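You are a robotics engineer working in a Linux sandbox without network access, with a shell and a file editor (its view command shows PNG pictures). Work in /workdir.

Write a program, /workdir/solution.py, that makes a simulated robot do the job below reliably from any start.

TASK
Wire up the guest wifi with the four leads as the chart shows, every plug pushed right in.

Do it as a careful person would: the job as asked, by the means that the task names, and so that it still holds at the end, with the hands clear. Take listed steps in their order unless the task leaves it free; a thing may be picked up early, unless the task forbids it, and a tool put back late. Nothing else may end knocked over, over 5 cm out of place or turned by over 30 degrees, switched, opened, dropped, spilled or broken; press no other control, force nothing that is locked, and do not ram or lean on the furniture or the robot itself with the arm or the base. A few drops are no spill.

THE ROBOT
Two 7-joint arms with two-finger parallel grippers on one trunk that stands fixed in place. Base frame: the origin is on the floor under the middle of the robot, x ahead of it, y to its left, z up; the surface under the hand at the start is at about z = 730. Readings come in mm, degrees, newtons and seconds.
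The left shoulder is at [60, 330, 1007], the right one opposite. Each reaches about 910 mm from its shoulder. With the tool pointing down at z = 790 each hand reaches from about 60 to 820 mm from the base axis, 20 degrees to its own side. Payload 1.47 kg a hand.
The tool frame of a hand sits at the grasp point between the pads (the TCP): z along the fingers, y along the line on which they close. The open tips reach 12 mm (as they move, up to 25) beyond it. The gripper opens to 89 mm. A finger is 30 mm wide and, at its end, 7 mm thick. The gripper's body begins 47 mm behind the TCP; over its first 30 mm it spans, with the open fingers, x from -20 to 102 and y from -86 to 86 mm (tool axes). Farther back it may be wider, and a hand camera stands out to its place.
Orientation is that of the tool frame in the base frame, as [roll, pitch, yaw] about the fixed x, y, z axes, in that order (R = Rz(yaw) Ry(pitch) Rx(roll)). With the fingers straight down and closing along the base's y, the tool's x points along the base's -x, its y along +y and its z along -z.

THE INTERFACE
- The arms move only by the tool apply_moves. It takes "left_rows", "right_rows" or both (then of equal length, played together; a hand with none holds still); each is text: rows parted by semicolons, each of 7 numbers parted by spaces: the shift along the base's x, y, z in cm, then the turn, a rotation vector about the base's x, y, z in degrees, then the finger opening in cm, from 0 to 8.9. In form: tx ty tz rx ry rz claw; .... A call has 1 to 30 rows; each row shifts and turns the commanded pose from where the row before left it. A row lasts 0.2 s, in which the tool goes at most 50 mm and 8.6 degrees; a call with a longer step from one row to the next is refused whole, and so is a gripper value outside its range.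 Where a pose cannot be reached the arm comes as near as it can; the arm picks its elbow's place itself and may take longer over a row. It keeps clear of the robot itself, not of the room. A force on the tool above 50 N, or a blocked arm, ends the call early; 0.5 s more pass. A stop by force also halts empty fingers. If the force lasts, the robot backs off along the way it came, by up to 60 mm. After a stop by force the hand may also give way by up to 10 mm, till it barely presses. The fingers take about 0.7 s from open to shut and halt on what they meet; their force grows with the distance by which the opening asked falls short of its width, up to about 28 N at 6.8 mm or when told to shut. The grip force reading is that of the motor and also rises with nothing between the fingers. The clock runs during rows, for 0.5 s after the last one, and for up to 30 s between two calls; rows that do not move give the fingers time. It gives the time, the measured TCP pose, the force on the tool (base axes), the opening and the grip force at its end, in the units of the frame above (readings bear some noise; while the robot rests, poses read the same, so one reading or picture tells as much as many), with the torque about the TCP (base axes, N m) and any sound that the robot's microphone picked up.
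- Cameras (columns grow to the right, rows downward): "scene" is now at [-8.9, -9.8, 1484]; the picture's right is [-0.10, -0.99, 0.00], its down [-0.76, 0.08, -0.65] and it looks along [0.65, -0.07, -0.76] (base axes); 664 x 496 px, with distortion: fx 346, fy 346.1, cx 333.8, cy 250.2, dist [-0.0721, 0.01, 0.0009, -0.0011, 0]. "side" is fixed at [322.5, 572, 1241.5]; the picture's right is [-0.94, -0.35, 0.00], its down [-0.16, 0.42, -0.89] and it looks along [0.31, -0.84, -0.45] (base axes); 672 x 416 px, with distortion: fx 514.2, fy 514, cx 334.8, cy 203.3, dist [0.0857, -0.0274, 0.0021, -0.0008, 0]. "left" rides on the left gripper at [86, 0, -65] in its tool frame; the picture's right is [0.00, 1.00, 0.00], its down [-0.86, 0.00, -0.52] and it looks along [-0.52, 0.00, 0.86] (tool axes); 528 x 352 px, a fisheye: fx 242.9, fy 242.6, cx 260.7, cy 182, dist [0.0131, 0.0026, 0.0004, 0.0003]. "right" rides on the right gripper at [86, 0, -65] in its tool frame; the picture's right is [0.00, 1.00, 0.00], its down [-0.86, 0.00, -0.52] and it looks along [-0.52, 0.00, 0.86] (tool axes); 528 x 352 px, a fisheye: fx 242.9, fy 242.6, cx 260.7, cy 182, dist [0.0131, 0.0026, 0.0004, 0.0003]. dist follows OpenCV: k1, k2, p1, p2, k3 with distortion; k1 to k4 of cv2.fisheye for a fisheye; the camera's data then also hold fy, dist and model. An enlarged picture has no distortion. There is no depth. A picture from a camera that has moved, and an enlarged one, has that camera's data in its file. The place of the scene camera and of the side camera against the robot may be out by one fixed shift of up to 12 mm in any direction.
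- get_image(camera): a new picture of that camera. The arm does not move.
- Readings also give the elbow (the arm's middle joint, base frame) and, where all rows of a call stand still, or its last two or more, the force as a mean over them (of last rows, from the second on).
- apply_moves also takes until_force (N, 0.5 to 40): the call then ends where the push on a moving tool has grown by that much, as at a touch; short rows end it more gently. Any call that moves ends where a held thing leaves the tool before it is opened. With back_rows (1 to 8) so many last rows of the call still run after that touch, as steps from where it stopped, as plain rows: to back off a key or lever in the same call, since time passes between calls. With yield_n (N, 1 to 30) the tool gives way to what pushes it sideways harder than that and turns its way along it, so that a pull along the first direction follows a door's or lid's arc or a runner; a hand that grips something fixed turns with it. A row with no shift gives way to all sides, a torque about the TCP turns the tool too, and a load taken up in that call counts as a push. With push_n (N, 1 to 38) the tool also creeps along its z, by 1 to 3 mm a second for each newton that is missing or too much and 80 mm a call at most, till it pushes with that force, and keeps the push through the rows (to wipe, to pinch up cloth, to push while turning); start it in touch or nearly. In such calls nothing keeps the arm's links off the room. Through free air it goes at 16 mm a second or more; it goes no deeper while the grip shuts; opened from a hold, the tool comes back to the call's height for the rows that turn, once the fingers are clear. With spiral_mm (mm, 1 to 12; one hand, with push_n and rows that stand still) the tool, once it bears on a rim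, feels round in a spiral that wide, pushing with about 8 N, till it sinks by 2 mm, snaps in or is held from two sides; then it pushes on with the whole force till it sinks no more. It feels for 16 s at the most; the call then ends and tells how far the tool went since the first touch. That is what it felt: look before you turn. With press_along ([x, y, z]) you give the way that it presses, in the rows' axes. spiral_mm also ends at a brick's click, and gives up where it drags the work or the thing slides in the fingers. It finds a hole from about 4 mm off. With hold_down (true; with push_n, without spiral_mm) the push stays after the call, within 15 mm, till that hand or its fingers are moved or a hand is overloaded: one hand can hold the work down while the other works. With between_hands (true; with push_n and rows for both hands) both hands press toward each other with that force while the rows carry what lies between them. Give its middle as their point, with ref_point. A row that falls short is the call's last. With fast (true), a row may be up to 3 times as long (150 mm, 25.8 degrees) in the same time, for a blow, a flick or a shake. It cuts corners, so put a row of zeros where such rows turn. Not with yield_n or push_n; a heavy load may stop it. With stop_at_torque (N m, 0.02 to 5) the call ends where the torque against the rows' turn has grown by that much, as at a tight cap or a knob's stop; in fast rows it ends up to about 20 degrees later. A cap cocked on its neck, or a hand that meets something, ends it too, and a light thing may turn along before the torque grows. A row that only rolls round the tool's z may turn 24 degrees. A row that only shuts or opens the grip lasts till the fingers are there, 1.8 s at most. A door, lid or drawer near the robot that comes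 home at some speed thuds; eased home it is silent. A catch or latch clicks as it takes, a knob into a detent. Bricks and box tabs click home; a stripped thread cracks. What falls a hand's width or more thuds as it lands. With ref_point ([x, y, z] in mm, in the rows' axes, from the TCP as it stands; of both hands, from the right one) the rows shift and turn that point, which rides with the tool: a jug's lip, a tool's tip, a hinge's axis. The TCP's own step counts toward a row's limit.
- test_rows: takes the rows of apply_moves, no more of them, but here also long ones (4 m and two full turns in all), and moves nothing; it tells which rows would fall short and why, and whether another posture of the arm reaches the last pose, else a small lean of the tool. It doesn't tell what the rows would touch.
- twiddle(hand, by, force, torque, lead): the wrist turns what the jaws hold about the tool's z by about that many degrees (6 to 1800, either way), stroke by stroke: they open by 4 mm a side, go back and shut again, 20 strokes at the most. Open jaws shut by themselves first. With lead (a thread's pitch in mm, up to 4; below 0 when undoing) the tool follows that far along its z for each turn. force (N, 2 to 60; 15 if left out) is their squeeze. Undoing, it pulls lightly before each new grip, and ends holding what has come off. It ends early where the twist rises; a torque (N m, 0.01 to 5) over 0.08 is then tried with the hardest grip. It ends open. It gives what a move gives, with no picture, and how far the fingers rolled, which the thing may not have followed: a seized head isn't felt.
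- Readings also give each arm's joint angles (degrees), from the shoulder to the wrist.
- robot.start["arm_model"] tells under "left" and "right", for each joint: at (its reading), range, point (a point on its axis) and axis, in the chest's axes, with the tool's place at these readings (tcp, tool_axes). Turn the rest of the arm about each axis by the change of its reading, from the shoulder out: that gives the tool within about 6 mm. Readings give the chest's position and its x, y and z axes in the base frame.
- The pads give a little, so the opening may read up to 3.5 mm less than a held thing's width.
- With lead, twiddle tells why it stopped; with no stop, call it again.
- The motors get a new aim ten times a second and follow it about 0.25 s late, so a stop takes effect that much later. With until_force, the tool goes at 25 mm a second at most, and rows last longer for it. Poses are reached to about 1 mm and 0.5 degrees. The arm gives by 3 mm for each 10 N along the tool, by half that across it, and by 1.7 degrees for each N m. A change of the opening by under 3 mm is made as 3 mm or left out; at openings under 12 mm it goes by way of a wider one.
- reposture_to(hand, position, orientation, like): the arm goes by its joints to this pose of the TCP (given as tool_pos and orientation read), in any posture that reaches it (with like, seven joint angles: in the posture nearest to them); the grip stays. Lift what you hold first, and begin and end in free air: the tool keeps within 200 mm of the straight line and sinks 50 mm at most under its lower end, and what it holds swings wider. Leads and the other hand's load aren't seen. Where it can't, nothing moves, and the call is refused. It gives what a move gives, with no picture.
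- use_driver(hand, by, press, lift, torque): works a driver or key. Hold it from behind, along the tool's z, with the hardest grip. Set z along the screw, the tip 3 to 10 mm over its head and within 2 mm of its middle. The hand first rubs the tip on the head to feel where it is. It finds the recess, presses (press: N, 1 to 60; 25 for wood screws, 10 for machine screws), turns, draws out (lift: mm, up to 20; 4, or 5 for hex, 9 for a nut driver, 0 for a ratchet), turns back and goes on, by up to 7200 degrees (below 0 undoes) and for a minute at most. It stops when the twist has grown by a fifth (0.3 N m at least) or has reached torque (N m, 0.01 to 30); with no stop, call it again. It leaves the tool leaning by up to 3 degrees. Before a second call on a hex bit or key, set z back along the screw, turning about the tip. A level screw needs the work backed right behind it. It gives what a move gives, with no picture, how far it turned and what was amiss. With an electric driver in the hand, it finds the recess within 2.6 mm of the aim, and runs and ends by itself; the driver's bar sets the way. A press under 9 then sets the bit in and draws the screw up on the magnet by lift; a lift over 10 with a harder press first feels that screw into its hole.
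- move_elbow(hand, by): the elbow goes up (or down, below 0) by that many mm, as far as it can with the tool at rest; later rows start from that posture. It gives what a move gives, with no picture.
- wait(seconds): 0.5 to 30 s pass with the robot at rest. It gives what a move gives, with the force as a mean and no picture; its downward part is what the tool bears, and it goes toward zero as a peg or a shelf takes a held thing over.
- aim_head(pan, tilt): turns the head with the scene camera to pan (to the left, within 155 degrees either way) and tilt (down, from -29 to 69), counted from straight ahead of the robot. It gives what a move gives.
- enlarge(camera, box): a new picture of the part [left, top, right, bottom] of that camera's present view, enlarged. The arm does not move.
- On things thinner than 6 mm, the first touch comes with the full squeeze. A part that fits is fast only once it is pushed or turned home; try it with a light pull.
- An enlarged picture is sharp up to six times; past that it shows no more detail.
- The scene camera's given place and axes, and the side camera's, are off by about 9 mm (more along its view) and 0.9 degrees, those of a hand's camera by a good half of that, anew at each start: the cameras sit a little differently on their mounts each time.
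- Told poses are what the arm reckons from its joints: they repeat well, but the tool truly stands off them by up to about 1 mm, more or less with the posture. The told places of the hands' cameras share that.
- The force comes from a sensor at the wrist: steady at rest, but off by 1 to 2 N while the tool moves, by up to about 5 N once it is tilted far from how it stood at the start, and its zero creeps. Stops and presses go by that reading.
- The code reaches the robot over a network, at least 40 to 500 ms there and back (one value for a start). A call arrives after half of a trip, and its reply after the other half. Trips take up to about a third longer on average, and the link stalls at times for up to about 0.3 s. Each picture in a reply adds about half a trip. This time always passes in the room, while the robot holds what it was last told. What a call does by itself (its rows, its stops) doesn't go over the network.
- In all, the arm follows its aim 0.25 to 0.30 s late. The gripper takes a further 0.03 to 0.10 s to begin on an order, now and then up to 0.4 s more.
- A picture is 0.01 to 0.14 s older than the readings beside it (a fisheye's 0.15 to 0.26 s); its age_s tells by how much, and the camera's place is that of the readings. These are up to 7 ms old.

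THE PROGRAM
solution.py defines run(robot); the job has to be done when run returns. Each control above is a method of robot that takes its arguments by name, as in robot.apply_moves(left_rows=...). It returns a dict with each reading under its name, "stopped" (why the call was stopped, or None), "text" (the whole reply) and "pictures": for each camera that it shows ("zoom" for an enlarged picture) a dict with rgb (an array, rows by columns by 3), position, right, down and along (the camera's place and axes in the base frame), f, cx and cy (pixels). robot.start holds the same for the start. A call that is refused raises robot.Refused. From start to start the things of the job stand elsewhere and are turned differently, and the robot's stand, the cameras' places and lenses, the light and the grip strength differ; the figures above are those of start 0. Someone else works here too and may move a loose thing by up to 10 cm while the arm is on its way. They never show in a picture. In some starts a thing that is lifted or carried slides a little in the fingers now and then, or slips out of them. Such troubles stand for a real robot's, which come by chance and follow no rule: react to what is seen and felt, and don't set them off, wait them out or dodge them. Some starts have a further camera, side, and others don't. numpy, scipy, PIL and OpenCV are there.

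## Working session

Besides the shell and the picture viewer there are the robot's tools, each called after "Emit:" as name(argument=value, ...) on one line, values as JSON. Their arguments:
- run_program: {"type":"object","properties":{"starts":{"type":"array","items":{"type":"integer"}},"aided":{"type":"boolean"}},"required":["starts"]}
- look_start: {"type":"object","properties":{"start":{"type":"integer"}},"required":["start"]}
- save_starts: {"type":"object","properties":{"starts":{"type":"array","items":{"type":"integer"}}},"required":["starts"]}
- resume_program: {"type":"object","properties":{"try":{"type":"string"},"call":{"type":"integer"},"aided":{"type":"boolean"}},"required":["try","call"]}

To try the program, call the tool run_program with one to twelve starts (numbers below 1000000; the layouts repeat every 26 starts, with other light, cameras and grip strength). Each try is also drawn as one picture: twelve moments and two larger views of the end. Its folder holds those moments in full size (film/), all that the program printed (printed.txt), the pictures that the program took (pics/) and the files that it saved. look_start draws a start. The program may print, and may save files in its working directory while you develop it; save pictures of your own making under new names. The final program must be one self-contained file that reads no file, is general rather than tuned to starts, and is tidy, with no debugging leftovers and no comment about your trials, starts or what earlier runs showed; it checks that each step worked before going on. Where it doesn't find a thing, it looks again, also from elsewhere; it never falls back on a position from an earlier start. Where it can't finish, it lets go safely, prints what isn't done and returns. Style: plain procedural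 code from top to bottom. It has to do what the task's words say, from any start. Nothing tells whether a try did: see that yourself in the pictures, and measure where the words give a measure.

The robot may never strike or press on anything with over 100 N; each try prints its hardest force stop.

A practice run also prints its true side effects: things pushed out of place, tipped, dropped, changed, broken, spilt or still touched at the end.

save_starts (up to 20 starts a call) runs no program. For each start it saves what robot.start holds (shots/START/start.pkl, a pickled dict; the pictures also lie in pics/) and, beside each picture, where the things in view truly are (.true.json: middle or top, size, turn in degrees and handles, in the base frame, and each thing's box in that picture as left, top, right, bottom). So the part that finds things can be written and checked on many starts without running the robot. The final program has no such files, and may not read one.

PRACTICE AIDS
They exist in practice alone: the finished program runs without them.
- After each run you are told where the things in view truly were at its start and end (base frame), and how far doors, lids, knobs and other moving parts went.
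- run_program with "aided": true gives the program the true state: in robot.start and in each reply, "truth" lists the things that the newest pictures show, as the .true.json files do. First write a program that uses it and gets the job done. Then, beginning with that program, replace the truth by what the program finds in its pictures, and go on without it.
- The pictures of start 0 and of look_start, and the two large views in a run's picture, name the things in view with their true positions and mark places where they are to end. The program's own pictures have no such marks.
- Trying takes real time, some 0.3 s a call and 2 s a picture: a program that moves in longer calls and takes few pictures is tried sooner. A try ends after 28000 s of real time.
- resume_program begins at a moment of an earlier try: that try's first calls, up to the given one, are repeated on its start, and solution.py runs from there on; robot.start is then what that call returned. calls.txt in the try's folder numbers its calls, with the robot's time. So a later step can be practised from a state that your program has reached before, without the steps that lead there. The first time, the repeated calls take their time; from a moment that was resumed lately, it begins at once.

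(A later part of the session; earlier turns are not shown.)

```bash
cd /workdir && cat mk.sh && wc -l src/* && cat src/a_base.py src/b_board.py
```

```text
#!/bin/bash
cd /workdir; cat src/a_base.py src/b_board.py src/c_plugs.py src/d_survey.py src/e_hand.py src/f_*.py src/$1.py src/z_dev.py 2>/dev/null > solution.py; python3 -m pyflakes solution.py 2>/dev/null; python3 -c "import ast;ast.parse(open('solution.py').read())"
  218 src/a_base.py
  140 src/b_board.py
  151 src/c_plugs.py
   66 src/d_survey.py
  330 src/e_hand.py
  192 src/f_plan.py
    8 src/m_survey.py
   46 src/m_v1.py
   17 src/m_v2.py
   21 src/m_v3.py
   44 src/m_x1.py
   29 src/z_dev.py
 1262 total
"""Wire up the guest wifi: plug the four leads into the sockets that the chart names.

Units are mm, degrees and newtons; places are in the robot's base frame.
"""
from collections import Counter
from itertools import combinations, permutations
from types import SimpleNamespace

import cv2
import numpy as np
from scipy.optimize import least_squares
from scipy.spatial import cKDTree
from scipy.spatial.transform import Rotation

UP = np.array([0.0, 0.0, 1.0])
TABLE = 730.0

# The boxes on their board: left and right edge along the row, brightness of front and top.
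BOXES = [(259.9, 186.9, 0.75, 1.0), (173.9, 4.4, 0.1, 0.2), (-13.1, -135.1, 0.75, 1.0), (-150.6, -252.6, 0.22, 0.35)]
BOX_TOP = TABLE + 88
SOCKET_Z = TABLE + 46
# Sockets from left to right: name, kind, place along the row.
SOCKETS = [("MODEM LAN", "network", 224.2), ("ROUTER WAN", "network", 147.4), ("ROUTER LAN 1", "network", 107.6),
           ("ROUTER LAN 2", "network", 67.8), ("ROUTER POWER", "round", 28.0), ("POWER HUB 12 V", "round", -34.7),
           ("POWER HUB 5 V", "round", -73.6), ("POWER HUB USB", "usb", -112.5),
           ("TV TUNER POWER", "small", -180.1), ("TV TUNER LAN", "network", -224.2)]
# The chart: each lead's left and right socket.
LEADS = {"blue": (0, 1), "black": (4, 5), "white": (7, 8), "yellow": (3, 9)}
CABLE = {"blue": 255.0, "black": 250.0, "white": 250.0, "yellow": 415.0}
# Metal tips: length, width, height.
TIPS = {"network": (13.0, 12.0, 8.0), "round": (10.0, 5.5, 5.5), "usb": (9.0, 12.0, 4.6), "small": (6.0, 8.4, 2.6)}

SIDE = {"left": 1, "right": -1}
FINGER_REACH = 25.0

world = SimpleNamespace()


# ---------------------------------------------------------------- geometry

def heading_axis(heading):
    a = np.radians(heading)
    return np.array([np.cos(a), np.sin(a), 0.0])


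def frame(heading, pitch=0.0, roll=0.0):
    """Axes (ahead, left, up) of a thing with that heading, nose raised by pitch."""
    return Rotation.from_euler("ZYX", [heading, -pitch, roll], degrees=True).as_matrix()


def tool_axes(heading, tilt, roll=0.0):
    """Fingers down and leaning ahead by tilt, with the hand camera on the leading side."""
    return frame(heading, 0.0, roll) @ frame(0.0, tilt) @ np.diag([1.0, -1.0, -1.0])


def wrap(angle, middle=0.0):
    return (angle - middle + 180.0) % 360.0 - 180.0 + middle


def socket_place(index, board=None):
    x, y, z, heading = world.board if board is None else board
    return np.array([x, y, z]) + SOCKETS[index][2] * heading_axis(heading + 90)


def camera_pose(pic, error=None):
    """Place and axes (right, down, along) of a picture's camera, with its mounting error taken out."""
    error = world.mount[pic["camera"]] if error is None else error
    axes = np.column_stack([pic["right"], pic["down"], pic["along"]])
    return pic["position"] + axes @ error[:3], axes @ Rotation.from_rotvec(error[3:], degrees=True).as_matrix()


def project(pic, points, error=None):
    place, axes = camera_pose(pic, error)
    x, y, z = np.moveaxis((np.asarray(points, float) - place) @ axes, -1, 0)
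    k = pic.get("dist")
    if pic.get("model") == "fisheye":
        r = np.hypot(x, y) + 1e-9
        t = np.arctan2(r, z)
        gain = t * (1 + k[0] * t ** 2 + k[1] * t ** 4 + k[2] * t ** 6 + k[3] * t ** 8) / r
        a, b = x * gain, y * gain
    else:
        a, b = x / np.maximum(z, 1.0), y / np.maximum(z, 1.0)
        if k is not None:
            r2 = a * a + b * b
            gain = 1 + k[0] * r2 + k[1] * r2 ** 2 + k[4] * r2 ** 3
            a, b = (a * gain + 2 * k[2] * a * b + k[3] * (r2 + 2 * a * a),
                    b * gain + k[2] * (r2 + 2 * b * b) + 2 * k[3] * a * b)
    return np.stack([pic["cx"] + pic["f"] * a, pic["cy"] + pic.get("fy", pic["f"]) * b], -1)


def in_picture(pic, pixels, margin=1.0):
    height, width = pic["rgb"].shape[:2]
    return ((pixels >= margin) & (pixels <= [width - 1 - margin, height - 1 - margin])).all(-1)


def sample(image, pixels):
    pixels = np.asarray(pixels, np.float32)
    flat = pixels.reshape(-1, pixels.shape[-2], 2)
    values = cv2.remap(image, flat, None, cv2.INTER_LINEAR, borderMode=cv2.BORDER_REPLICATE)
    return values.reshape(pixels.shape[:-1] + image.shape[2:])


def plane_grid(middle, across, down, half_width, half_height, scale):
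    """Points of a plane, laid out as a picture with scale pixels to the mm."""
    u = np.arange(-round(half_width * scale), round(half_width * scale) + 1) / scale
    v = np.arange(-round(half_height * scale), round(half_height * scale) + 1) / scale
    return middle + u[None, :, None] * across + v[:, None, None] * down


def blur(image, sigma):
    return cv2.GaussianBlur(np.asarray(image, np.float32), (0, 0), sigma)


# ---------------------------------------------------------------- the robot

def call(name, **arguments):
    reply = getattr(world.robot, name)(**arguments)
    if "left_tool_pos" in reply:
        world.now = reply
    world.heard += [line for line in reply["text"].splitlines() if line.startswith("heard")]
    return reply


def tool_pose(hand):
    turn = Rotation.from_euler("xyz", world.now[hand + "_orientation"], degrees=True)
    return np.array(world.now[hand + "_tool_pos"], float), turn.as_matrix()


def force(hand):
    return np.array(world.now[hand + "_ft_force"], float)


def rows_text(rows):
    return ";".join(" ".join("%.4f" % value for value in row) for row in rows)


def rows_through(start, poses, opening, step, turn):
    rows = []
    for pose in poses:
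        shift = pose[0] - start[0]
        twist = Rotation.from_matrix(pose[1] @ start[1].T).as_rotvec(degrees=True)
        count = int(max(1, np.ceil(np.linalg.norm(shift) / step), np.ceil(np.linalg.norm(twist) / turn)))
        rows += [np.r_[shift / 10 / count, twist / count, opening / 10]] * count
        start = pose
    return rows


def move(hand, poses, opening=None, step=40.0, turn=8.4, rest=0, **options):
    """Take a hand through poses (place, axes). True if it got to the last one without a stop."""
    opening = world.opening[hand] = world.opening[hand] if opening is None else opening
    rows = rows_through(world.aim[hand], poses, opening, step, turn)
    rows += [np.r_[np.zeros(6), opening / 10]] * rest
    goal = poses[-1] if poses else world.aim[hand]
    for first in range(0, len(rows), 30):
        if call("apply_moves", **{hand + "_rows": rows_text(rows[first:first + 30])}, **options)["stopped"]:
            world.aim[hand] = tool_pose(hand)
            return False
    place, axes = tool_pose(hand)
    arrived = np.linalg.norm(place - goal[0]) < 3 + 0.4 * np.linalg.norm(force(hand))
    arrived = arrived and Rotation.from_matrix(axes @ goal[1].T).magnitude() < np.radians(4)
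    world.aim[hand] = goal if arrived else (place, axes)
    return arrived


def park(hand):
    """Put an arm beside the work, in a posture that leaves the wrist free to turn both ways."""
    side = SIDE[hand]
    place, axes = np.array([430.0, 430.0 * side - 30.0, 960.0]), tool_axes(0.0, 10.0)
    posture = [-10.0, 0.0, -10.0, 140.0, 0.0, 35.0, -15.0 * side]
    for _ in range(2):
        try:
            call("reposture_to", hand=hand, position=place.tolist(), like=posture,
                 orientation=Rotation.from_matrix(axes).as_euler("xyz", degrees=True).tolist())
            break
        except world.robot.Refused:
            move(hand, [(place, axes)])
    world.aim[hand] = tool_pose(hand)


def present_view(camera):
    """The camera's data for its whole picture as it stands now."""
    view = dict(world.views[camera])
    if camera in SIDE:
        place, axes = tool_pose(camera)
        view["position"] = place + axes @ view["position"]
        for key in ("right", "down", "along"):
            view[key] = axes @ view[key]
    return view


def look(camera, points):
    """An enlarged picture that holds the points."""
    view = present_view(camera)
    pixels = project(view, points).reshape(-1, 2)
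    size = np.array(view["rgb"].shape[1::-1])
    low = np.clip(pixels.min(0), 0, size - 60)
    high = np.clip(pixels.max(0), low + 60, size)
    reply = call("enlarge", camera=camera, box=[int(value) for value in np.r_[low, high]])
    return dict(reply["pictures"]["zoom"], camera=camera)


def begin(robot):
    world.robot, world.now, world.heard = robot, robot.start, []
    world.aim = {hand: tool_pose(hand) for hand in SIDE}
    world.opening = {hand: 89.0 for hand in SIDE}
    world.mount = {camera: np.zeros(6) for camera in ("left", "right", "scene")}
    world.views = {}
    for hand in SIDE:
        view = world.views[hand] = dict(robot.start["pictures"][hand], camera=hand)
        place, axes = tool_pose(hand)
        view["position"] = (view["position"] - place) @ axes
        for key in ("right", "down", "along"):
            view[key] = view[key] @ axes
    for hand in SIDE:
        park(hand)
    call("aim_head", pan=-3.0, tilt=48.0)
    world.views["scene"] = dict(call("get_image", camera="scene")["pictures"]["scene"], camera="scene")


# ---------------------------------------------------------------- the board with its sockets

def board_pattern():
    """Points on the boxes (depth, along the row, height over the sockets) and their brightness."""
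    points = []
    for left, right, front, top in BOXES:
        for along in np.arange(right + 5, left - 2, 8.0):
            points += [(0, along, height, front) for height in (-26, -16, 32)]
            points += [(depth, along, BOX_TOP - SOCKET_Z, top) for depth in (6, 38, 72)]
            points += [(-7, along, -32, 0.6)]
            if all(abs(along - socket[2]) > 14 for socket in SOCKETS):
                points += [(0, along, 0, front)]
    for _, _, along in SOCKETS:
        points += [(0, along + a, b, 0.55) for a in (-9, 9) for b in (-6, 0, 6)] + [(0, along, 0, 0.1)] * 3
    points = np.array(points, float)
    return points[:, :3], points[:, 3]


def match_board(pic, guess, spans, steps):
    """Search round a guess (x, y, z, heading) for the pose at which the boxes' pattern fits best."""
    points, shade = board_pattern()
    grey = np.sqrt(pic["rgb"].astype(np.float32).mean(2))
    pixel = np.linalg.norm(np.asarray(guess[:3]) - pic["position"]) / pic["f"]
    best, spans, steps = np.array(guess, float), np.array(spans, float), np.array(steps, float)
    for _ in range(3):
        soft = blur(grey, max(0.7, 0.4 * steps[1] / pixel))
        offsets = [np.arange(-span, span + 0.01, step) for span, step in zip(spans, steps)]
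        places = best[:3] + np.stack(np.meshgrid(*offsets[:3]), -1).reshape(-1, 3)
        trials = []
        for heading in best[3] + offsets[3]:
            pixels = project(pic, places[:, None] + points @ frame(heading).T)
            seen = in_picture(pic, pixels)
            count = seen.sum(1, keepdims=True) + 1e-9
            a, b = sample(soft, pixels) * seen, np.sqrt(shade) * seen
            a, b = [(v - v.sum(1, keepdims=True) / count) * seen for v in (a, b)]
            scores = (a * b).sum(1) / np.sqrt((a * a).sum(1) * (b * b).sum(1) + 1e-9) * (count[:, 0] > 90)
            trials.append((scores.max(), *places[scores.argmax()], heading))
        score, *best = max(trials)
        best, spans, steps = np.array(best), steps * (spans > 0), steps / 2.5
    return best, score


def edge_strength(image, sigma):
    soft = blur(image, sigma)
    return np.sqrt(np.hypot(*np.gradient(soft)))


def socket_outline(kind, scale):
    grid = plane_grid(np.zeros(2), np.array([1.0, 0]), np.array([0, 1.0]), 14, 12, scale)
    u, v = np.abs(np.moveaxis(grid, -1, 0))
    _, width, height = TIPS[kind]
    plate = np.maximum(u - 11, v - 9)
    hole = np.hypot(u, v) - width / 2 if kind == "round" else np.maximum(u - width / 2, v - height / 2)
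    return (np.exp(-(plate / 0.7) ** 2) + np.exp(-((hole - 0.7) / 0.8) ** 2)).astype(np.float32)


def peak(scores):
    """Highest score and its (column, row), to a fraction of a pixel."""
    _, top, _, (x, y) = cv2.minMaxLoc(scores[1:-1, 1:-1])
    lines = scores[y + 1, x:x + 3], scores[y:y + 3, x + 1]
    fine = [np.clip((a - c) / (2 * min(a - 2 * b + c, -1e-6)), -1, 1) for a, b, c in lines]
    return top, np.array([x + 1, y + 1]) + fine


def see_sockets(pic, board, reach):
    """Pixels of the empty sockets that a picture shows within reach of where the board's pose puts them."""
    scale, right, found = 4, heading_axis(board[3] - 90), {}
    grey = np.log(pic["rgb"].astype(np.float32).mean(2) + 20)
    for index, (_, kind, _) in enumerate(SOCKETS):
        middle = socket_place(index, board)
        if not in_picture(pic, project(pic, plane_grid(middle, right, -UP, 13, 11, 0.2))).all():
            continue
        patch = sample(grey, project(pic, plane_grid(middle, right, -UP, 14 + reach, 12 + reach, scale)))
        scores = cv2.matchTemplate(edge_strength(patch, 1.5), socket_outline(kind, scale), cv2.TM_CCOEFF_NORMED)
        score, spot = peak(scores)
        u, v = spot / scale - reach
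        if score > (0.35 if pic["camera"] == "scene" else 0.55):
            found[index] = project(pic, middle + u * right - v * UP)
    return found


def adjust(sightings):
    """Fit the board's pose and the cameras' mounting errors to all sockets seen."""
    cameras = list(world.mount)
    leeway = np.array([[6.0] * 3 + [0.6] * 3] * 2 + [[9.0, 9.0, 14.0] + [0.9] * 3])

    def misfit(x):
        board, mounts, sags = x[:4], x[4:22].reshape(3, 6), x[22:].reshape(-1, 3)
        terms = [(mounts / leeway).ravel(), sags.ravel() / 0.45, [(board[2] - SOCKET_Z) / 0.4]]
        for (pic, found), sag in zip(sightings, sags):
            places = np.array([socket_place(index, board) for index in found]) + sag
            off = project(pic, places, mounts[cameras.index(pic["camera"])]) - np.array(list(found.values()))
            terms.append(off.ravel() / 0.5)
        return np.concatenate(terms)

    start = np.r_[world.board, np.ravel([world.mount[camera] for camera in cameras]), np.zeros(3 * len(sightings))]
    result = least_squares(misfit, start, loss="soft_l1", f_scale=2.0)
    world.board = result.x[:4]
    world.mount = dict(zip(cameras, result.x[4:22].reshape(3, 6)))
    return result


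def viewing_pose(target, heading, tilt, distance, slope):
    """Tool pose that puts the hand camera at that distance from a target, looking down on it by slope."""
    axes = tool_axes(heading, tilt)
    eye = target - distance * frame(heading, -slope)[:, 0]
    return eye - axes @ [86.0, 0.0, -65.0], axes


def row_points(along, half):
    """Corners of a stretch of the boxes' fronts."""
    left = heading_axis(world.board[3] + 90)
    return plane_grid(world.board[:3] + along * left, left, UP, half, 40, 0.025)


def find_board():
    pic = look("scene", plane_grid(np.array([700.0, -40, TABLE + 30]), heading_axis(90), heading_axis(0), 420, 210, 1 / 70))
    world.board, score = match_board(pic, [720, -40, SOCKET_Z, 0], [140, 200, 0, 24], [10, 10, 1, 3])
    pic = look("scene", row_points(0, 280))
    world.board, score = match_board(pic, world.board, [8, 8, 0, 2], [4, 4, 1, 1])
    sightings = [(pic, see_sockets(pic, world.board, 6))]
    for hand, side in SIDE.items():
        views = ((130, 0, 60, 190, 42), (170, 25, 50, 150, 48), (30, -30, 45, 150, 52), (110, 0, 35, 140, 58))
        for number, (along, swing, tilt, distance, slope) in enumerate(views):
            target = world.board[:3] + side * along * heading_axis(world.board[3] + 90)
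            ok = move(hand, [viewing_pose(target, world.board[3] + side * swing, tilt, distance, slope)], rest=2)
            pic = look(hand, row_points(side * along, 120 if number == 0 else 80))
            pose = world.board
            if number == 0:
                pose, score = match_board(pic, pose, [36, 36, 12, 3], [6, 6, 6, 3])
            found = see_sockets(pic, pose, 10)
            if found:
                sightings.append((pic, found))
                adjust(sightings)
        park(hand)
    sightings = [(pic, see_sockets(pic, world.board, 3)) for pic, _ in sightings]
    res = adjust([sighting for sighting in sightings if sighting[1]])
    note("board", np.round(world.board, 2), "cost", round(res.cost, 1), len(res.fun), {k: np.round(v, 1).tolist() for k, v in world.mount.items()})
```

```bash
cd /workdir && cat src/c_plugs.py src/d_survey.py
```

```text
# ---------------------------------------------------------------- seeing plugs

def lead_masks(tint):
    """Which lead each pixel belongs to, from its colour relative to the table's."""
    red, green, blue = np.moveaxis(np.log(tint + 0.02), -1, 0)
    neutral = np.abs(red - blue) < 0.3
    return {"blue": blue - red > 0.7,
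            "black": neutral & (np.maximum(red, blue) < -0.55) & (green < (red + blue) / 2),
            "white": neutral & (np.minimum(red, blue) > 0.12) & (green < (red + blue) / 2 - 0.04),
            "yellow": (red - blue > 1.1) & (green - red > -0.5)}


def lead_contrast(pic, lead, sigma):
    """A picture in which that lead is bright and what lies round it is dark; with no lead, log colours."""
    if lead is None:
        return blur(np.log(pic["rgb"] + 12.0), sigma)
    red, green, blue = np.moveaxis(pic["rgb"] / pic["mat"], -1, 0)
    if lead in ("blue", "yellow"):
        return blur((blue - red if lead == "blue" else red - blue) / (red + blue + 0.3), sigma)
    shade = np.sqrt((red + green + blue) / 3)
    return blur((shade if lead == "white" else -shade) + 1.5 * (red + blue - 2 * green) / (red + green + blue + 0.5), sigma)


def drop(inside, beyond):
    """How strong an edge is between two samples of a contrast picture."""
    return inside - beyond if inside.ndim == 2 else np.linalg.norm(inside - beyond, axis=-1) / 2


def pixels_per_mm(pic, place):
    return pic["f"] / np.linalg.norm(place - pic["position"])


def rounded_box(middle, half, radius):
    ball = np.array([frame(h, p)[:, 0] for h in (0, 30, 60, 90) for p in (0, 30, 60)] + [UP])
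    signs = np.array(np.meshgrid(*[[-1, 1]] * 3)).reshape(3, -1).T
    return (signs[:, None] * (np.array(half) - radius + radius * ball)).reshape(-1, 3) + middle


def plug_parts(kind):
    """Point clouds of a plug's body, boot and tip, about the middle of its body."""
    angles = np.radians(np.arange(0, 360, 20))
    ring = np.column_stack([0 * angles, np.cos(angles), np.sin(angles)])
    section = ring if kind == "round" else np.array([[0, a, b] for a in (-1, 1) for b in (-1, 1)])
    length, *size = TIPS[kind]
    half = np.r_[0, size] / 2
    tip = [section * (half - less) + [14 + ahead, 0, 0] for ahead, less in ((0, 0), (length - 1.5, 0), (length, 0.9))]
    return rounded_box(0, [14, 8, 7], 2), np.r_[4.5 * ring - [14, 0, 0], 3 * ring - [24, 0, 0]], np.concatenate(tip)


def hull_of(pic, points):
    return cv2.convexHull(project(pic, points).astype(np.float32))


def outline(pic, plug, with_tip, covers):
    """Points, a mm apart, on the visible silhouette of a plug's parts, and their outward normals in the picture."""
    scale, parts = pixels_per_mm(pic, plug.place), plug_parts(plug.kind)
    hulls = [hull_of(pic, plug.place + part @ plug.axes.T) for part in parts]
    points, normals = [], []
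    for number, cloud in enumerate(parts[:3 if with_tip else 2]):
        pixels = project(pic, plug.place + cloud @ plug.axes.T)
        order = cv2.convexHull(pixels.astype(np.float32), returnPoints=False).ravel()
        order = np.r_[order, order[0]]
        steps = np.diff(pixels[order], axis=0)
        run = np.r_[0, np.cumsum(np.linalg.norm(steps, axis=1))]
        marks = np.arange(0, run[-1], scale)
        on_part = np.column_stack([np.interp(marks, run, column) for column in cloud[order].T])
        outward = steps[np.searchsorted(run, marks, "right") - 1] @ [[0, -1], [1, 0]]
        hiding = list(covers) + (hulls[:number] + hulls[number + 1:] if number < 2 else [])
        for point, normal, pixel in zip(on_part, outward, project(pic, plug.place + on_part @ plug.axes.T)):
            if point[0] > -23 and all(cv2.pointPolygonTest(hull, tuple(pixel), True) < -0.7 * scale for hull in hiding):
                points.append(point)
                normals.append(normal / np.linalg.norm(normal))
    return np.reshape(points, (-1, 3)), np.reshape(normals, (-1, 2))


def moved(plug, shift, turn):
    """A plug shifted and turned along its own axes."""
    axes = plug.axes @ Rotation.from_rotvec(turn, degrees=True).as_matrix()
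    return SimpleNamespace(**dict(vars(plug), place=plug.place + plug.axes @ shift, axes=axes))


def search_plug(pic, plug, shifts, turns, held=False, covers=()):
    """Of these shifts and turns, the one that lays a plug's outline on the most edges."""
    scale = pixels_per_mm(pic, plug.place)
    contrast = lead_contrast(pic, None if held else plug.lead, 0.4 * scale)
    trials = []
    for turn in turns:
        turned = moved(plug, np.zeros(3), turn)
        points, normals = outline(pic, turned, held, covers)
        pixels = project(pic, (plug.place + shifts @ plug.axes.T)[:, None] + points @ turned.axes.T)
        across = 0.8 * scale * normals
        scores = np.tanh(drop(sample(contrast, pixels - across), sample(contrast, pixels + across)) / 0.25).mean(1)
        trials.append((scores.max(), moved(plug, shifts[scores.argmax()], turn)))
    return max(trials, key=lambda trial: trial[0])[1]


def fit_plug(pic, plug, leeway, reaches, held=False, covers=()):
    """Fit a plug's outline to a picture. leeway: how far it may shift and turn along its own axes.

    Gives the fitted plug and the share of its outline that lies on edges.
    """
    scale = pixels_per_mm(pic, plug.place)
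    contrast = lead_contrast(pic, None if held else plug.lead, max(0.8, 0.2 * scale))

    def misfit(x):
        trial = moved(plug, x[:3], x[3:])
        off = ((project(pic, trial.place + points @ trial.axes.T) - edges) * normals).sum(1) / scale
        return np.r_[off * weights / 0.3, x / leeway]

    x, share = np.zeros(6), 0.0
    for reach in reaches:
        trial = moved(plug, x[:3], x[3:])
        points, normals = outline(pic, trial, held, covers)
        offsets = np.linspace(-reach, reach, 61)
        lines = project(pic, trial.place + points @ trial.axes.T)[:, None] + scale * offsets[:, None] * normals[:, None]
        across = 0.2 * scale * normals[:, None]
        drops = drop(sample(contrast, lines - across), sample(contrast, lines + across)) / 0.4
        best = np.arange(len(points)), (drops * (1 - 0.3 * (offsets / reach) ** 2)).argmax(1)
        edges = lines[best]
        weights = np.clip(drops[best] / 0.2, 0, 1) * in_picture(pic, edges, scale)
        result = least_squares(misfit, x, loss="cauchy", f_scale=max(1.0, reach / 1.5), x_scale=leeway)
        x, share = result.x, np.mean((weights > 0.3) & (np.abs(result.fun[:-6]) < 1.5 * weights))
    return moved(plug, x[:3], x[3:]), share


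def heading_of(axes):
    return np.degrees(np.arctan2(axes[1, 0], axes[0, 0]))


def spot_plugs(grid, masks):
    """Plugs in a map of the table with a pixel to the mm: thick lumps with a cable leaving them."""
    plugs = []
    for lead, mask in masks.items():
        mask = mask.astype(np.uint8)
        whole = cv2.morphologyEx(mask, cv2.MORPH_CLOSE, cv2.getStructuringElement(cv2.MORPH_ELLIPSE, (5, 5)))
        lumps = cv2.morphologyEx(whole, cv2.MORPH_OPEN, cv2.getStructuringElement(cv2.MORPH_ELLIPSE, (11, 11)))
        _, _, sizes, middles = cv2.connectedComponentsWithStats(lumps)
        near = blur(mask, 1.5)
        for size, middle in zip(sizes[1:], middles[1:]):
            if not 170 < size[4] < 1300 or max(size[2:4]) > 60:
                continue
            angles = np.radians(np.arange(0, 360, 4))
            ways = np.column_stack([np.cos(angles), np.sin(angles)])
            tails = sample(near, middle + ways[:, None] * np.arange(12, 38)[:, None]).mean(1)
            place, behind = sample(grid.astype(np.float32), [middle, middle + 20 * ways[tails.argmax()]])
            heading = np.degrees(np.arctan2(*(place - behind)[1::-1]))
            if tails.max() > 0.35:
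                plugs.append(SimpleNamespace(lead=lead, kind=SOCKETS[LEADS[lead][0]][1], place=place.astype(float),
                                             axes=frame(heading)))
    return plugs

def board_coordinates(points):
    """Distance in front of the sockets, and place along their row."""
    local = (np.asarray(points) - world.board[:3]) @ frame(world.board[3])
    return -local[..., 0], local[..., 1]


def table_point(distance, along, height=7.0):
    return np.r_[world.board[:2], TABLE + height] + frame(world.board[3]) @ [-distance, along, 0.0]


def map_table(pics, grid):
    """The colours of a plane, relative to the table's, from the pictures that show it."""
    top, seen = np.zeros(grid.shape, np.float32), np.zeros(grid.shape[:2], bool)
    for pic in pics:
        pixels = project(pic, grid)
        inside = in_picture(pic, pixels)
        colours = sample(pic["rgb"].astype(np.float32), pixels)[inside]
        green = colours[colours[:, 1] > np.maximum(colours[:, 0], colours[:, 2]) * 1.03]
        pic["mat"] = np.median(green if len(green) > 0.15 * len(colours) else colours, axis=0)
        top[inside & ~seen] = (colours / pic["mat"])[~seen[inside]]
        seen |= inside
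    top[~seen] = 1.0
    return blur(top, 0.7)


def lying_on(masks):
    """Pairs of leads of which the first lies across the second, and so cuts it in two."""
    pairs = set()
    for lower, mask in masks.items():
        count, labels, sizes, _ = cv2.connectedComponentsWithStats(mask.astype(np.uint8))
        pieces = [np.argwhere(labels == label) for label in range(1, count) if sizes[label, 4] > 150]
        for one, other in combinations(pieces, 2):
            gaps, nearest = cKDTree(one).query(other)
            if gaps.min() < 45:
                line = np.linspace(one[nearest[gaps.argmin()]], other[gaps.argmin()], 20).round().astype(int)
                pairs |= {(upper, lower) for upper in masks if upper != lower and masks[upper][tuple(line.T)].mean() > 0.2}
    return pairs


def table_pictures(by_hand):
    """Pictures of the table's right and left half, from the head or from the hands."""
    right, back, pics = heading_axis(world.board[3] - 90), heading_axis(world.board[3] + 180), []
    for hand, along in (("right", -160), ("left", 200)):
        if by_hand:
            move(hand, [viewing_pose(table_point(170, along), world.board[3], 20, 400, 75)], rest=2)
        pics.append(look(hand if by_hand else "scene", plane_grid(table_point(200, along), right, back, 220, 210, 1 / 10)))
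        if by_hand:
            park(hand)
    return pics


def survey(by_hand=False):
    """The loose plugs, and where on the table each lead lies."""
    pics = table_pictures(by_hand)
    grid = plane_grid(table_point(215, 20), heading_axis(world.board[3] - 90), heading_axis(world.board[3] + 180), 350, 197, 1)
    masks = lead_masks(map_table(pics, grid))
    world.cables = {lead: grid[mask][:, :2] for lead, mask in masks.items()}
    world.crossings = lying_on(masks)
    plugs = []
    for plug in spot_plugs(grid, masks):
        pic = min(pics, key=lambda pic: abs(project(pic, plug.place)[0] / pic["rgb"].shape[1] - 0.5))
        plug, plug.share = fit_plug(pic, plug, [5, 5, 0.3, 2, 1, 15], [5, 3, 2, 2])
        if plug.share > 0.35:
            plugs.append(plug)
    return plugs
```

```bash
cd /workdir && cat src/e_hand.py
```

```text
# ---------------------------------------------------------------- handling plugs

PLUG_OPENING = 25.0
CARRY_HEIGHT = SOCKET_Z + 24
# The hand round a plug: half width across the jaws, half width along them, height over the finger tips.
HAND_SHAPE = [(19.5, 15, 0), (19.5, 15, 14), (26, 15, 16), (26, 15, 40), (36, 15, 48), (45, 15, 55), (55, 15, 63),
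              (64, 15, 70), (64, 20, 78), (52, 25, 90), (52, 25, 130)]


def grip_pose(tilt, roll=0.0, backward=0.0, gap=7.0):
    """The tool's pose in the frame of a lying plug, the fingers on the table and gap behind the plug's front."""
    axes = frame(backward) @ tool_axes(0.0, tilt, roll)
    lowest = 15 * abs(axes[2, 0]) + (PLUG_OPENING / 2 + 7) * abs(axes[2, 1])
    tip = np.array([14 - gap - 15 * abs(axes[0, 0]), 0.0, lowest - 7])
    tip[1] = -tip[2] * axes[2, 1] / axes[1, 1]
    return tip - FINGER_REACH * axes[:, 2], axes


def with_grip(place, axes, grip):
    return place + axes @ grip[0], axes @ grip[1]


def held_pose(hand, grip):
    place, axes = tool_pose(hand)
    axes = axes @ grip[1].T
    return place - axes @ grip[0], axes


def clear_of_boxes(pose):
    corners = [[a * deep, b * wide, FINGER_REACH - high] for wide, deep, high in HAND_SHAPE for a in (-1, 1) for b in (-1, 1)]
    points = pose[0] + np.array(corners + [[102, -25, -47], [102, 25, -47]]) @ pose[1].T
    distance, along = board_coordinates(points)
    hit = ((distance < 4) & (points[:, 2] < BOX_TOP + 3)) | ((distance < 15) & (points[:, 2] < TABLE + 15))
    return not (hit & (np.abs(along) < 285)).any()


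def stretch(hand, pose):
    """Distance from the shoulder to the wrist, as a share of the arm's length."""
    wrist = pose[0] - 247 * pose[1][:, 2] - [60.0, 330.0 * SIDE[hand], 1007.0]
    return np.hypot(np.hypot(*wrist[:2]) - 76, wrist[2]) / 649


def wrist_turn(hand, place, heading):
    return abs(heading - np.degrees(np.arctan2(place[1] - 330.0 * SIDE[hand], place[0] - 60.0)))


def swing_path(start, goal, turn, step):
    """Poses from start to goal, which turn about the vertical by turn on the way."""
    rest = Rotation.from_matrix(frame(-turn) @ goal[1] @ start[1].T).as_rotvec()
    return [(start[0] + part * (goal[0] - start[0]),
             frame(part * turn) @ Rotation.from_rotvec(part * rest).as_matrix() @ start[1])
            for part in np.linspace(0, 1, int(abs(turn) / step) + 2)[1:]]


def carry_path(place, heading, goal, goal_heading, height, step):
    """Plug poses on a level way to a goal: the cable's end goes straight, and the hand keeps off the boxes."""
    tails = [spot - 24 * heading_axis(angle) for spot, angle in ((place, heading), (goal, goal_heading))]
    corners = np.array([[27, 8, 0], [27, -8, 0], [-23, 22, 0], [-23, -22, 0], [8, 22, 0], [8, -22, 0]])
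    poses = []
    for part in np.linspace(0, 1, int(max(abs(goal_heading - heading), np.linalg.norm(goal - place) / 3) / step) + 2):
        axes = frame(heading + part * (goal_heading - heading))
        middle = np.r_[(tails[0] + part * (tails[1] - tails[0]) + 24 * axes[:, 0])[:2], height]
        nearest = board_coordinates(middle + corners @ axes.T)[0].min()
        poses.append((middle - max(0.0, 14 - nearest) * heading_axis(world.board[3]), axes))
    return poses


def plug_pose(index, depth):
    """Pose of a plug whose tip is that deep in a socket."""
    axes = frame(world.board[3])
    return socket_place(index) + (depth - 14 - TIPS[SOCKETS[index][1]][0]) * axes[:, 0], axes


def settle(hand, pose):
    """Nudge the tool until it reads the pose."""
    for _ in range(2):
        off = pose[0] - tool_pose(hand)[0]
        if np.linalg.norm(off) < 0.55:
            break
        move(hand, [(world.aim[hand][0] + 0.7 * off, pose[1])], rest=1)


def shift(hand, by, **options):
    return move(hand, [(world.aim[hand][0] + by, world.aim[hand][1])], **options)


def holding(hand):
    return 12.5 < world.now[hand + "_opening"] < 21


def let_go(hand):
    """Open the fingers and draw them out upward. If they catch on a cable, they step aside and try again."""
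    move(hand, [], PLUG_OPENING, rest=3)
    shift(hand, -20 * world.aim[hand][1][:, 2], step=5, until_force=8)
    for way in (90, -90, -90, 180, 0, 0):
        if shift(hand, max(0.0, 865 - world.aim[hand][0][2]) * UP, step=5, until_force=6):
            break
        note("NOTE", "hooked", force(hand))
        shift(hand, -20 * UP, step=5, until_force=5)
        shift(hand, 25 * world.aim[hand][1] @ heading_axis(way), step=5, until_force=5)
    else:
        shift(hand, 250 * UP, step=5, until_force=38)
    shift(hand, max(0.0, 895 - world.aim[hand][0][2]) * UP, step=20)


def tip_fit(pic, plug, kind):
    """How well that kind of tip fits what the picture shows at the plug's front."""
    contrast, scale = lead_contrast(pic, None, 1.0), pixels_per_mm(pic, plug.place)
    points, normals = outline(pic, SimpleNamespace(**dict(vars(plug), kind=kind)), True, ())
    on_tip = points[:, 0] > 15
    pixels, across = project(pic, plug.place + points[on_tip] @ plug.axes.T)[None], 0.7 * scale * normals[on_tip]
    return np.tanh(drop(sample(contrast, pixels - across), sample(contrast, pixels + across)) / 0.2).mean()


def inspect(plan):
    """Look straight down on the plan's plug with the hand camera. Gives the plug as seen, or None."""
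    hand, plug = plan.hand, plan.plug
    view = viewing_pose(plug.place, plan.heading + plan.backward, 22, 220, 90)
    if not move(hand, swing_path(world.aim[hand], view, plan.heading + plan.backward, 8), PLUG_OPENING, rest=2):
        return None
    grid = plane_grid(plug.place, plug.axes[:, 1], plug.axes[:, 0], 55, 55, 1)
    world.note = dict(plug=vars(plug))
    pic = look(hand, grid[::110, ::110])
    map_table([pic], grid)
    shifts = plane_grid(np.zeros(3), heading_axis(0), heading_axis(90), 14, 14, 1).reshape(-1, 3)
    near = search_plug(pic, plug, shifts, np.arange(-12, 13, 4)[:, None] * UP)
    found, share = fit_plug(pic, near, [5, 5, 0.3, 2, 1, 15], [3, 2, 1.5, 1])
    left, right = (tip_fit(pic, found, SOCKETS[index][1]) for index in LEADS[plug.lead])
    world.right_way[plug.lead] += (left - right) * plug.side * share
    note("inspect", plug.lead, found.kind, (found.place - plug.place) @ plug.axes, heading_of(found.axes), share, left, right)
    return found if share > 0.5 else None


def reach_down(plan, plug):
    """Lower the open fingers round a plug until they touch. Gives how high over the table, or None if too high."""
    hand, axes = plan.hand, frame(plan.heading)
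    low, tool = with_grip(np.r_[plug.place[:2], TABLE + 7], axes, plan.grip)
    down = tool[:, 2] * [0, 0, 1] + tool[:, 2] @ axes[:, 1] * axes[:, 1]
    down /= -down[2]
    if not (move(hand, [(low - 90 * down, tool)]) and move(hand, [(low - 20 * down, tool)], step=5, until_force=6)):
        note("blocked", world.now["stopped"], tool_pose(hand)[0] - low)
        return None
    settle(hand, (low - 20 * down, tool))
    if shift(hand, 12 * down, step=2.5, until_force=4):
        shift(hand, 12 * down, step=0.9, until_force=3)
    height = tool_pose(hand)[0][2] - low[2]
    note("touch", tool_pose(hand)[0] - low, force(hand))
    return height if height < 6.5 else None


def pick(plan, plug):
    """Close the fingers on a lying plug. Gives the tool's pose in the plug's frame, or None."""
    hand, place, axes = plan.hand, np.r_[plug.place[:2], TABLE + 7], frame(plan.heading)
    low, tool = with_grip(place, axes, plan.grip)
    height = reach_down(plan, plug)
    if height is None:
        return None
    for attempt, raised in enumerate(sorted({max(height, 0.0) + 0.8, max(height + 0.8, 5.0)})):
        if attempt:
            move(hand, [], PLUG_OPENING, rest=3)
        move(hand, [(np.r_[world.aim[hand][0][:2], low[2] + raised], tool)], rest=2)
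        move(hand, [], 0.0, rest=3)
        note("closed", world.now[hand + "_opening"], world.now[hand + "_gripper_force"], tool_pose(hand)[0] - low, force(hand))
        if world.now[hand + "_opening"] < (16.6 if plan.roll == 0 else 20.0):
            break
    offset = (tool_pose(hand)[0] - place) @ axes
    return ((offset if plan.roll else offset * [1, 0, 1]), plan.grip[1]) if holding(hand) else None


def see_in_hand(hand, plug, grip):
    """How the held plug seems to stand off its place in the grip: shift, and pitch. None if it isn't seen."""
    place, axes = held_pose(hand, grip)
    world.note = dict(grip=grip, lead=plug.lead, kind=plug.kind)
    pic = look(hand, place + rounded_box(0, [34, 18, 10], 1) @ axes.T)
    expected = SimpleNamespace(lead=plug.lead, kind=plug.kind, place=place, axes=axes)
    shifts = plane_grid(np.zeros(3), heading_axis(0), heading_axis(90), 9, 2, 2).reshape(-1, 3)
    near = search_plug(pic, expected, shifts, np.arange(-12, 13, 6)[:, None] * heading_axis(90), held=True)
    found, share = fit_plug(pic, near, [2, 1, 2, 1, 5, 1], [1.5, 1, 0.7, 0.7], held=True)
    sight = (place - camera_pose(pic)[0]) @ axes
    off, sight = (found.place - place) @ axes, sight / np.linalg.norm(sight)
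    seen = np.array([off @ np.cross(sight, [0, 1, 0]), off @ sight, np.degrees(np.arcsin(found.axes[:, 0] @ axes[:, 2]))])
    note("inhand", seen, share)
    return seen if share > 0.4 else None


def press(hand, grip, index, zero):
    """Push the held plug straight ahead into a socket, giving way to what presses it sideways.

    Gives "in" once it has snapped in and stands at its stop, "rim" if it bears on the rim, else "stuck".
    """
    mouth, axes = plug_pose(index, 0)
    length, heard, first, hardest = TIPS[SOCKETS[index][1]][0], len(world.heard), None, 0.0
    step, turn = np.array([3.5, 0.0, 0.0]), np.zeros(3)
    for _ in range(30):
        aim, tool = world.aim[hand]
        pivot = held_pose(hand, grip)[0] + (14 + length) * axes[:, 0] - tool_pose(hand)[0]
        twist = Rotation.from_rotvec(turn).as_matrix()
        goal = aim + axes @ step + pivot - twist @ pivot, twist @ tool
        move(hand, [goal], rest=2)
        if world.now["stopped"] is None:
            world.aim[hand] = goal
        place, stance = held_pose(hand, grip)
        felt = (force(hand) - zero) @ axes
        depth, push = (place - mouth) @ axes[:, 0], -felt[0]
        note("push", (place + (14 + length) * (stance[:, 0] - axes[:, 0]) - mouth) @ axes, felt, (world.aim[hand][0] - tool_pose(hand)[0]) @ axes, Rotation.from_matrix(stance).as_rotvec(degrees=True), world.heard[heard:])
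        snapped = any("snap" in line for line in world.heard[heard:])
        if snapped and push > min(hardest + 6, 31):
            break
        hardest = hardest if snapped else max(hardest, push)
        first = depth if first is None and push > 2 else first
        if push > 12 and depth < 2.5 and depth - first < 0.55 and not snapped:
            return "rim"
        if push > 36 or depth > length + 6 or world.now["stopped"] or not holding(hand):
            break
        ahead = 2.2 if np.hypot(*felt[1:]) < 3 + 0.15 * push else 0.6
        lift = 0.45 * ahead * (push > 2)
        step = np.array([ahead, 0.2 * felt[1], 0.3 * felt[2] + lift])
        turn = Rotation.from_matrix(axes @ stance.T).as_rotvec() * (push > 2)
    return "in" if snapped else "stuck"


def relax(hand, grip):
    """Take the push off the held plug."""
    place = held_pose(hand, grip)[0]
    move(hand, [with_grip(place - 0.5 * heading_axis(world.board[3]), frame(world.board[3]), grip)], step=3, rest=1)


def push_in(hand, grip, index):
    """Feel for the socket round where it should be, and push the plug home. True once it has snapped in."""
    move(hand, [], rest=3)
    zero = force(hand)
    place, axes = plug_pose(index, -4)
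    for offset in 2.2 * np.array([[0, 0], [0, 1], [0, -1], [1, 0], [-1, 0], [1, 1], [-1, 1], [1, -1], [-1, -1]]):
        front = with_grip(place + axes[:, 1:] @ (offset + world.miss[hand]), axes, grip)
        move(hand, [front], step=4, rest=1)
        settle(hand, front)
        result = press(hand, grip, index, zero)
        note("PRESS", index, offset, result)
        relax(hand, grip)
        off = (held_pose(hand, grip)[0] - place) @ axes
        if result == "in":
            world.miss[hand] += 0.5 * (off[1:] - world.miss[hand]) * [1, 0]
            return True
        shift(hand, -(off[0] + 2) * axes[:, 0], step=2)
        if result == "stuck" or not holding(hand):
            break
    return False


def carry(plan, grip, goal, heading, height):
    """Take the held plug along a level way. False if it was lost or the cable held it back."""
    path = carry_path(held_pose(plan.hand, grip)[0], plan.heading, goal, heading, height, 8)
    arrived = move(plan.hand, [with_grip(*pose, grip) for pose in path], step=25, until_force=6)
    plan.heading = wrap(heading_of(held_pose(plan.hand, grip)[1]), (plan.heading + heading) / 2)
    note("carried", arrived, (world.now["stopped"] or "")[:70], force(plan.hand), world.now[plan.hand + "_opening"], world.now[plan.hand + "_joint angles"])
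    return arrived and holding(plan.hand)


def set_down(hand, grip):
    """Lower the held plug onto the table; if it meets something on the way, try again a little farther out."""
    for last in (False, False, True):
        above = held_pose(hand, grip)[0][2] - TABLE - 7
        if shift(hand, -max(above - 10, 0) * UP, step=5, until_force=4):
            shift(hand, -min(above, 10) * UP, step=1.5, until_force=3)
        note("down", held_pose(hand, grip)[0] - [0, 0, TABLE + 7])
        if last or held_pose(hand, grip)[0][2] < TABLE + 15:
            return
        shift(hand, 10 * UP - 22 * heading_axis(world.board[3]), step=5, until_force=6)


def put_aside(plan, grip, height):
    """Lay the held plug on its spot, rolled over if the plan says so."""
    hand = plan.hand
    if holding(hand) and carry(plan, grip, *plan.spot, height) and plan.tumble:
        place, axes = held_pose(hand, grip)
        move(hand, [with_grip(place, axes @ frame(0, 0, part * plan.tumble), grip) for part in np.arange(1, 11) / 10], step=25)
        world.on_side.discard(plan.plug.lead)
    if holding(hand):
        set_down(hand, grip)


def insert(plan, grip):
    """Take the held plug to its socket and push it home; if that fails, lay it down again."""
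    hand, front = plan.hand, plug_pose(plan.plug.index, -24)
    see_in_hand(hand, plan.plug, grip)
    ready = carry(plan, grip, front[0], world.board[3], CARRY_HEIGHT)
    ready = ready and move(hand, [with_grip(*front, grip)], step=5, until_force=6) and holding(hand)
    if ready: see_in_hand(hand, plan.plug, grip)
    if ready and push_in(hand, grip, plan.plug.index):
        world.seated.add(plan.plug.index)
        return True
    put_aside(plan, grip, CARRY_HEIGHT)
    return False


def tug(plan):
    """Pinch a lead by its cable and drag it a little way, to free its plug."""
    hand = plan.hand
    above = with_grip(plan.plug.place + 130 * UP, frame(plan.heading), plan.grip)
    if move(hand, swing_path(world.aim[hand], above, plan.heading, 8), PLUG_OPENING) and reach_down(plan, plan.plug) is not None:
        shift(hand, 0.8 * UP, rest=1)
        move(hand, [], 0.0, rest=3)
        note("closed", world.now[hand + "_opening"])
        if world.now[hand + "_opening"] > 1.5:
            shift(hand, 6 * UP, step=5, until_force=6)
            shift(hand, plan.spot[0] - plan.plug.place, step=5, until_force=6)
    let_go(hand)


def work(plan):
    """Carry out a plan. True if it went as planned."""
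    if plan.action == "tug":
        return tug(plan)
    hand, plug, done = plan.hand, inspect(plan), False
    if plug is None:
        return False
    plan.heading = wrap(heading_of(plug.axes), plan.heading)
    grip = pick(plan, plug)
    if grip is not None:
        width = world.now[hand + "_opening"]
        if plan.roll == 0:
            (world.on_side.add if width < 14.8 else world.on_side.discard)(plug.lead)
        if plan.action == "insert" and abs(width - 16) < 0.6:
            done = insert(plan, grip)
        else:
            put_aside(plan, grip, plan.height)
            done = plan.action != "insert" and holding(hand)
    let_go(hand)
    return done
```

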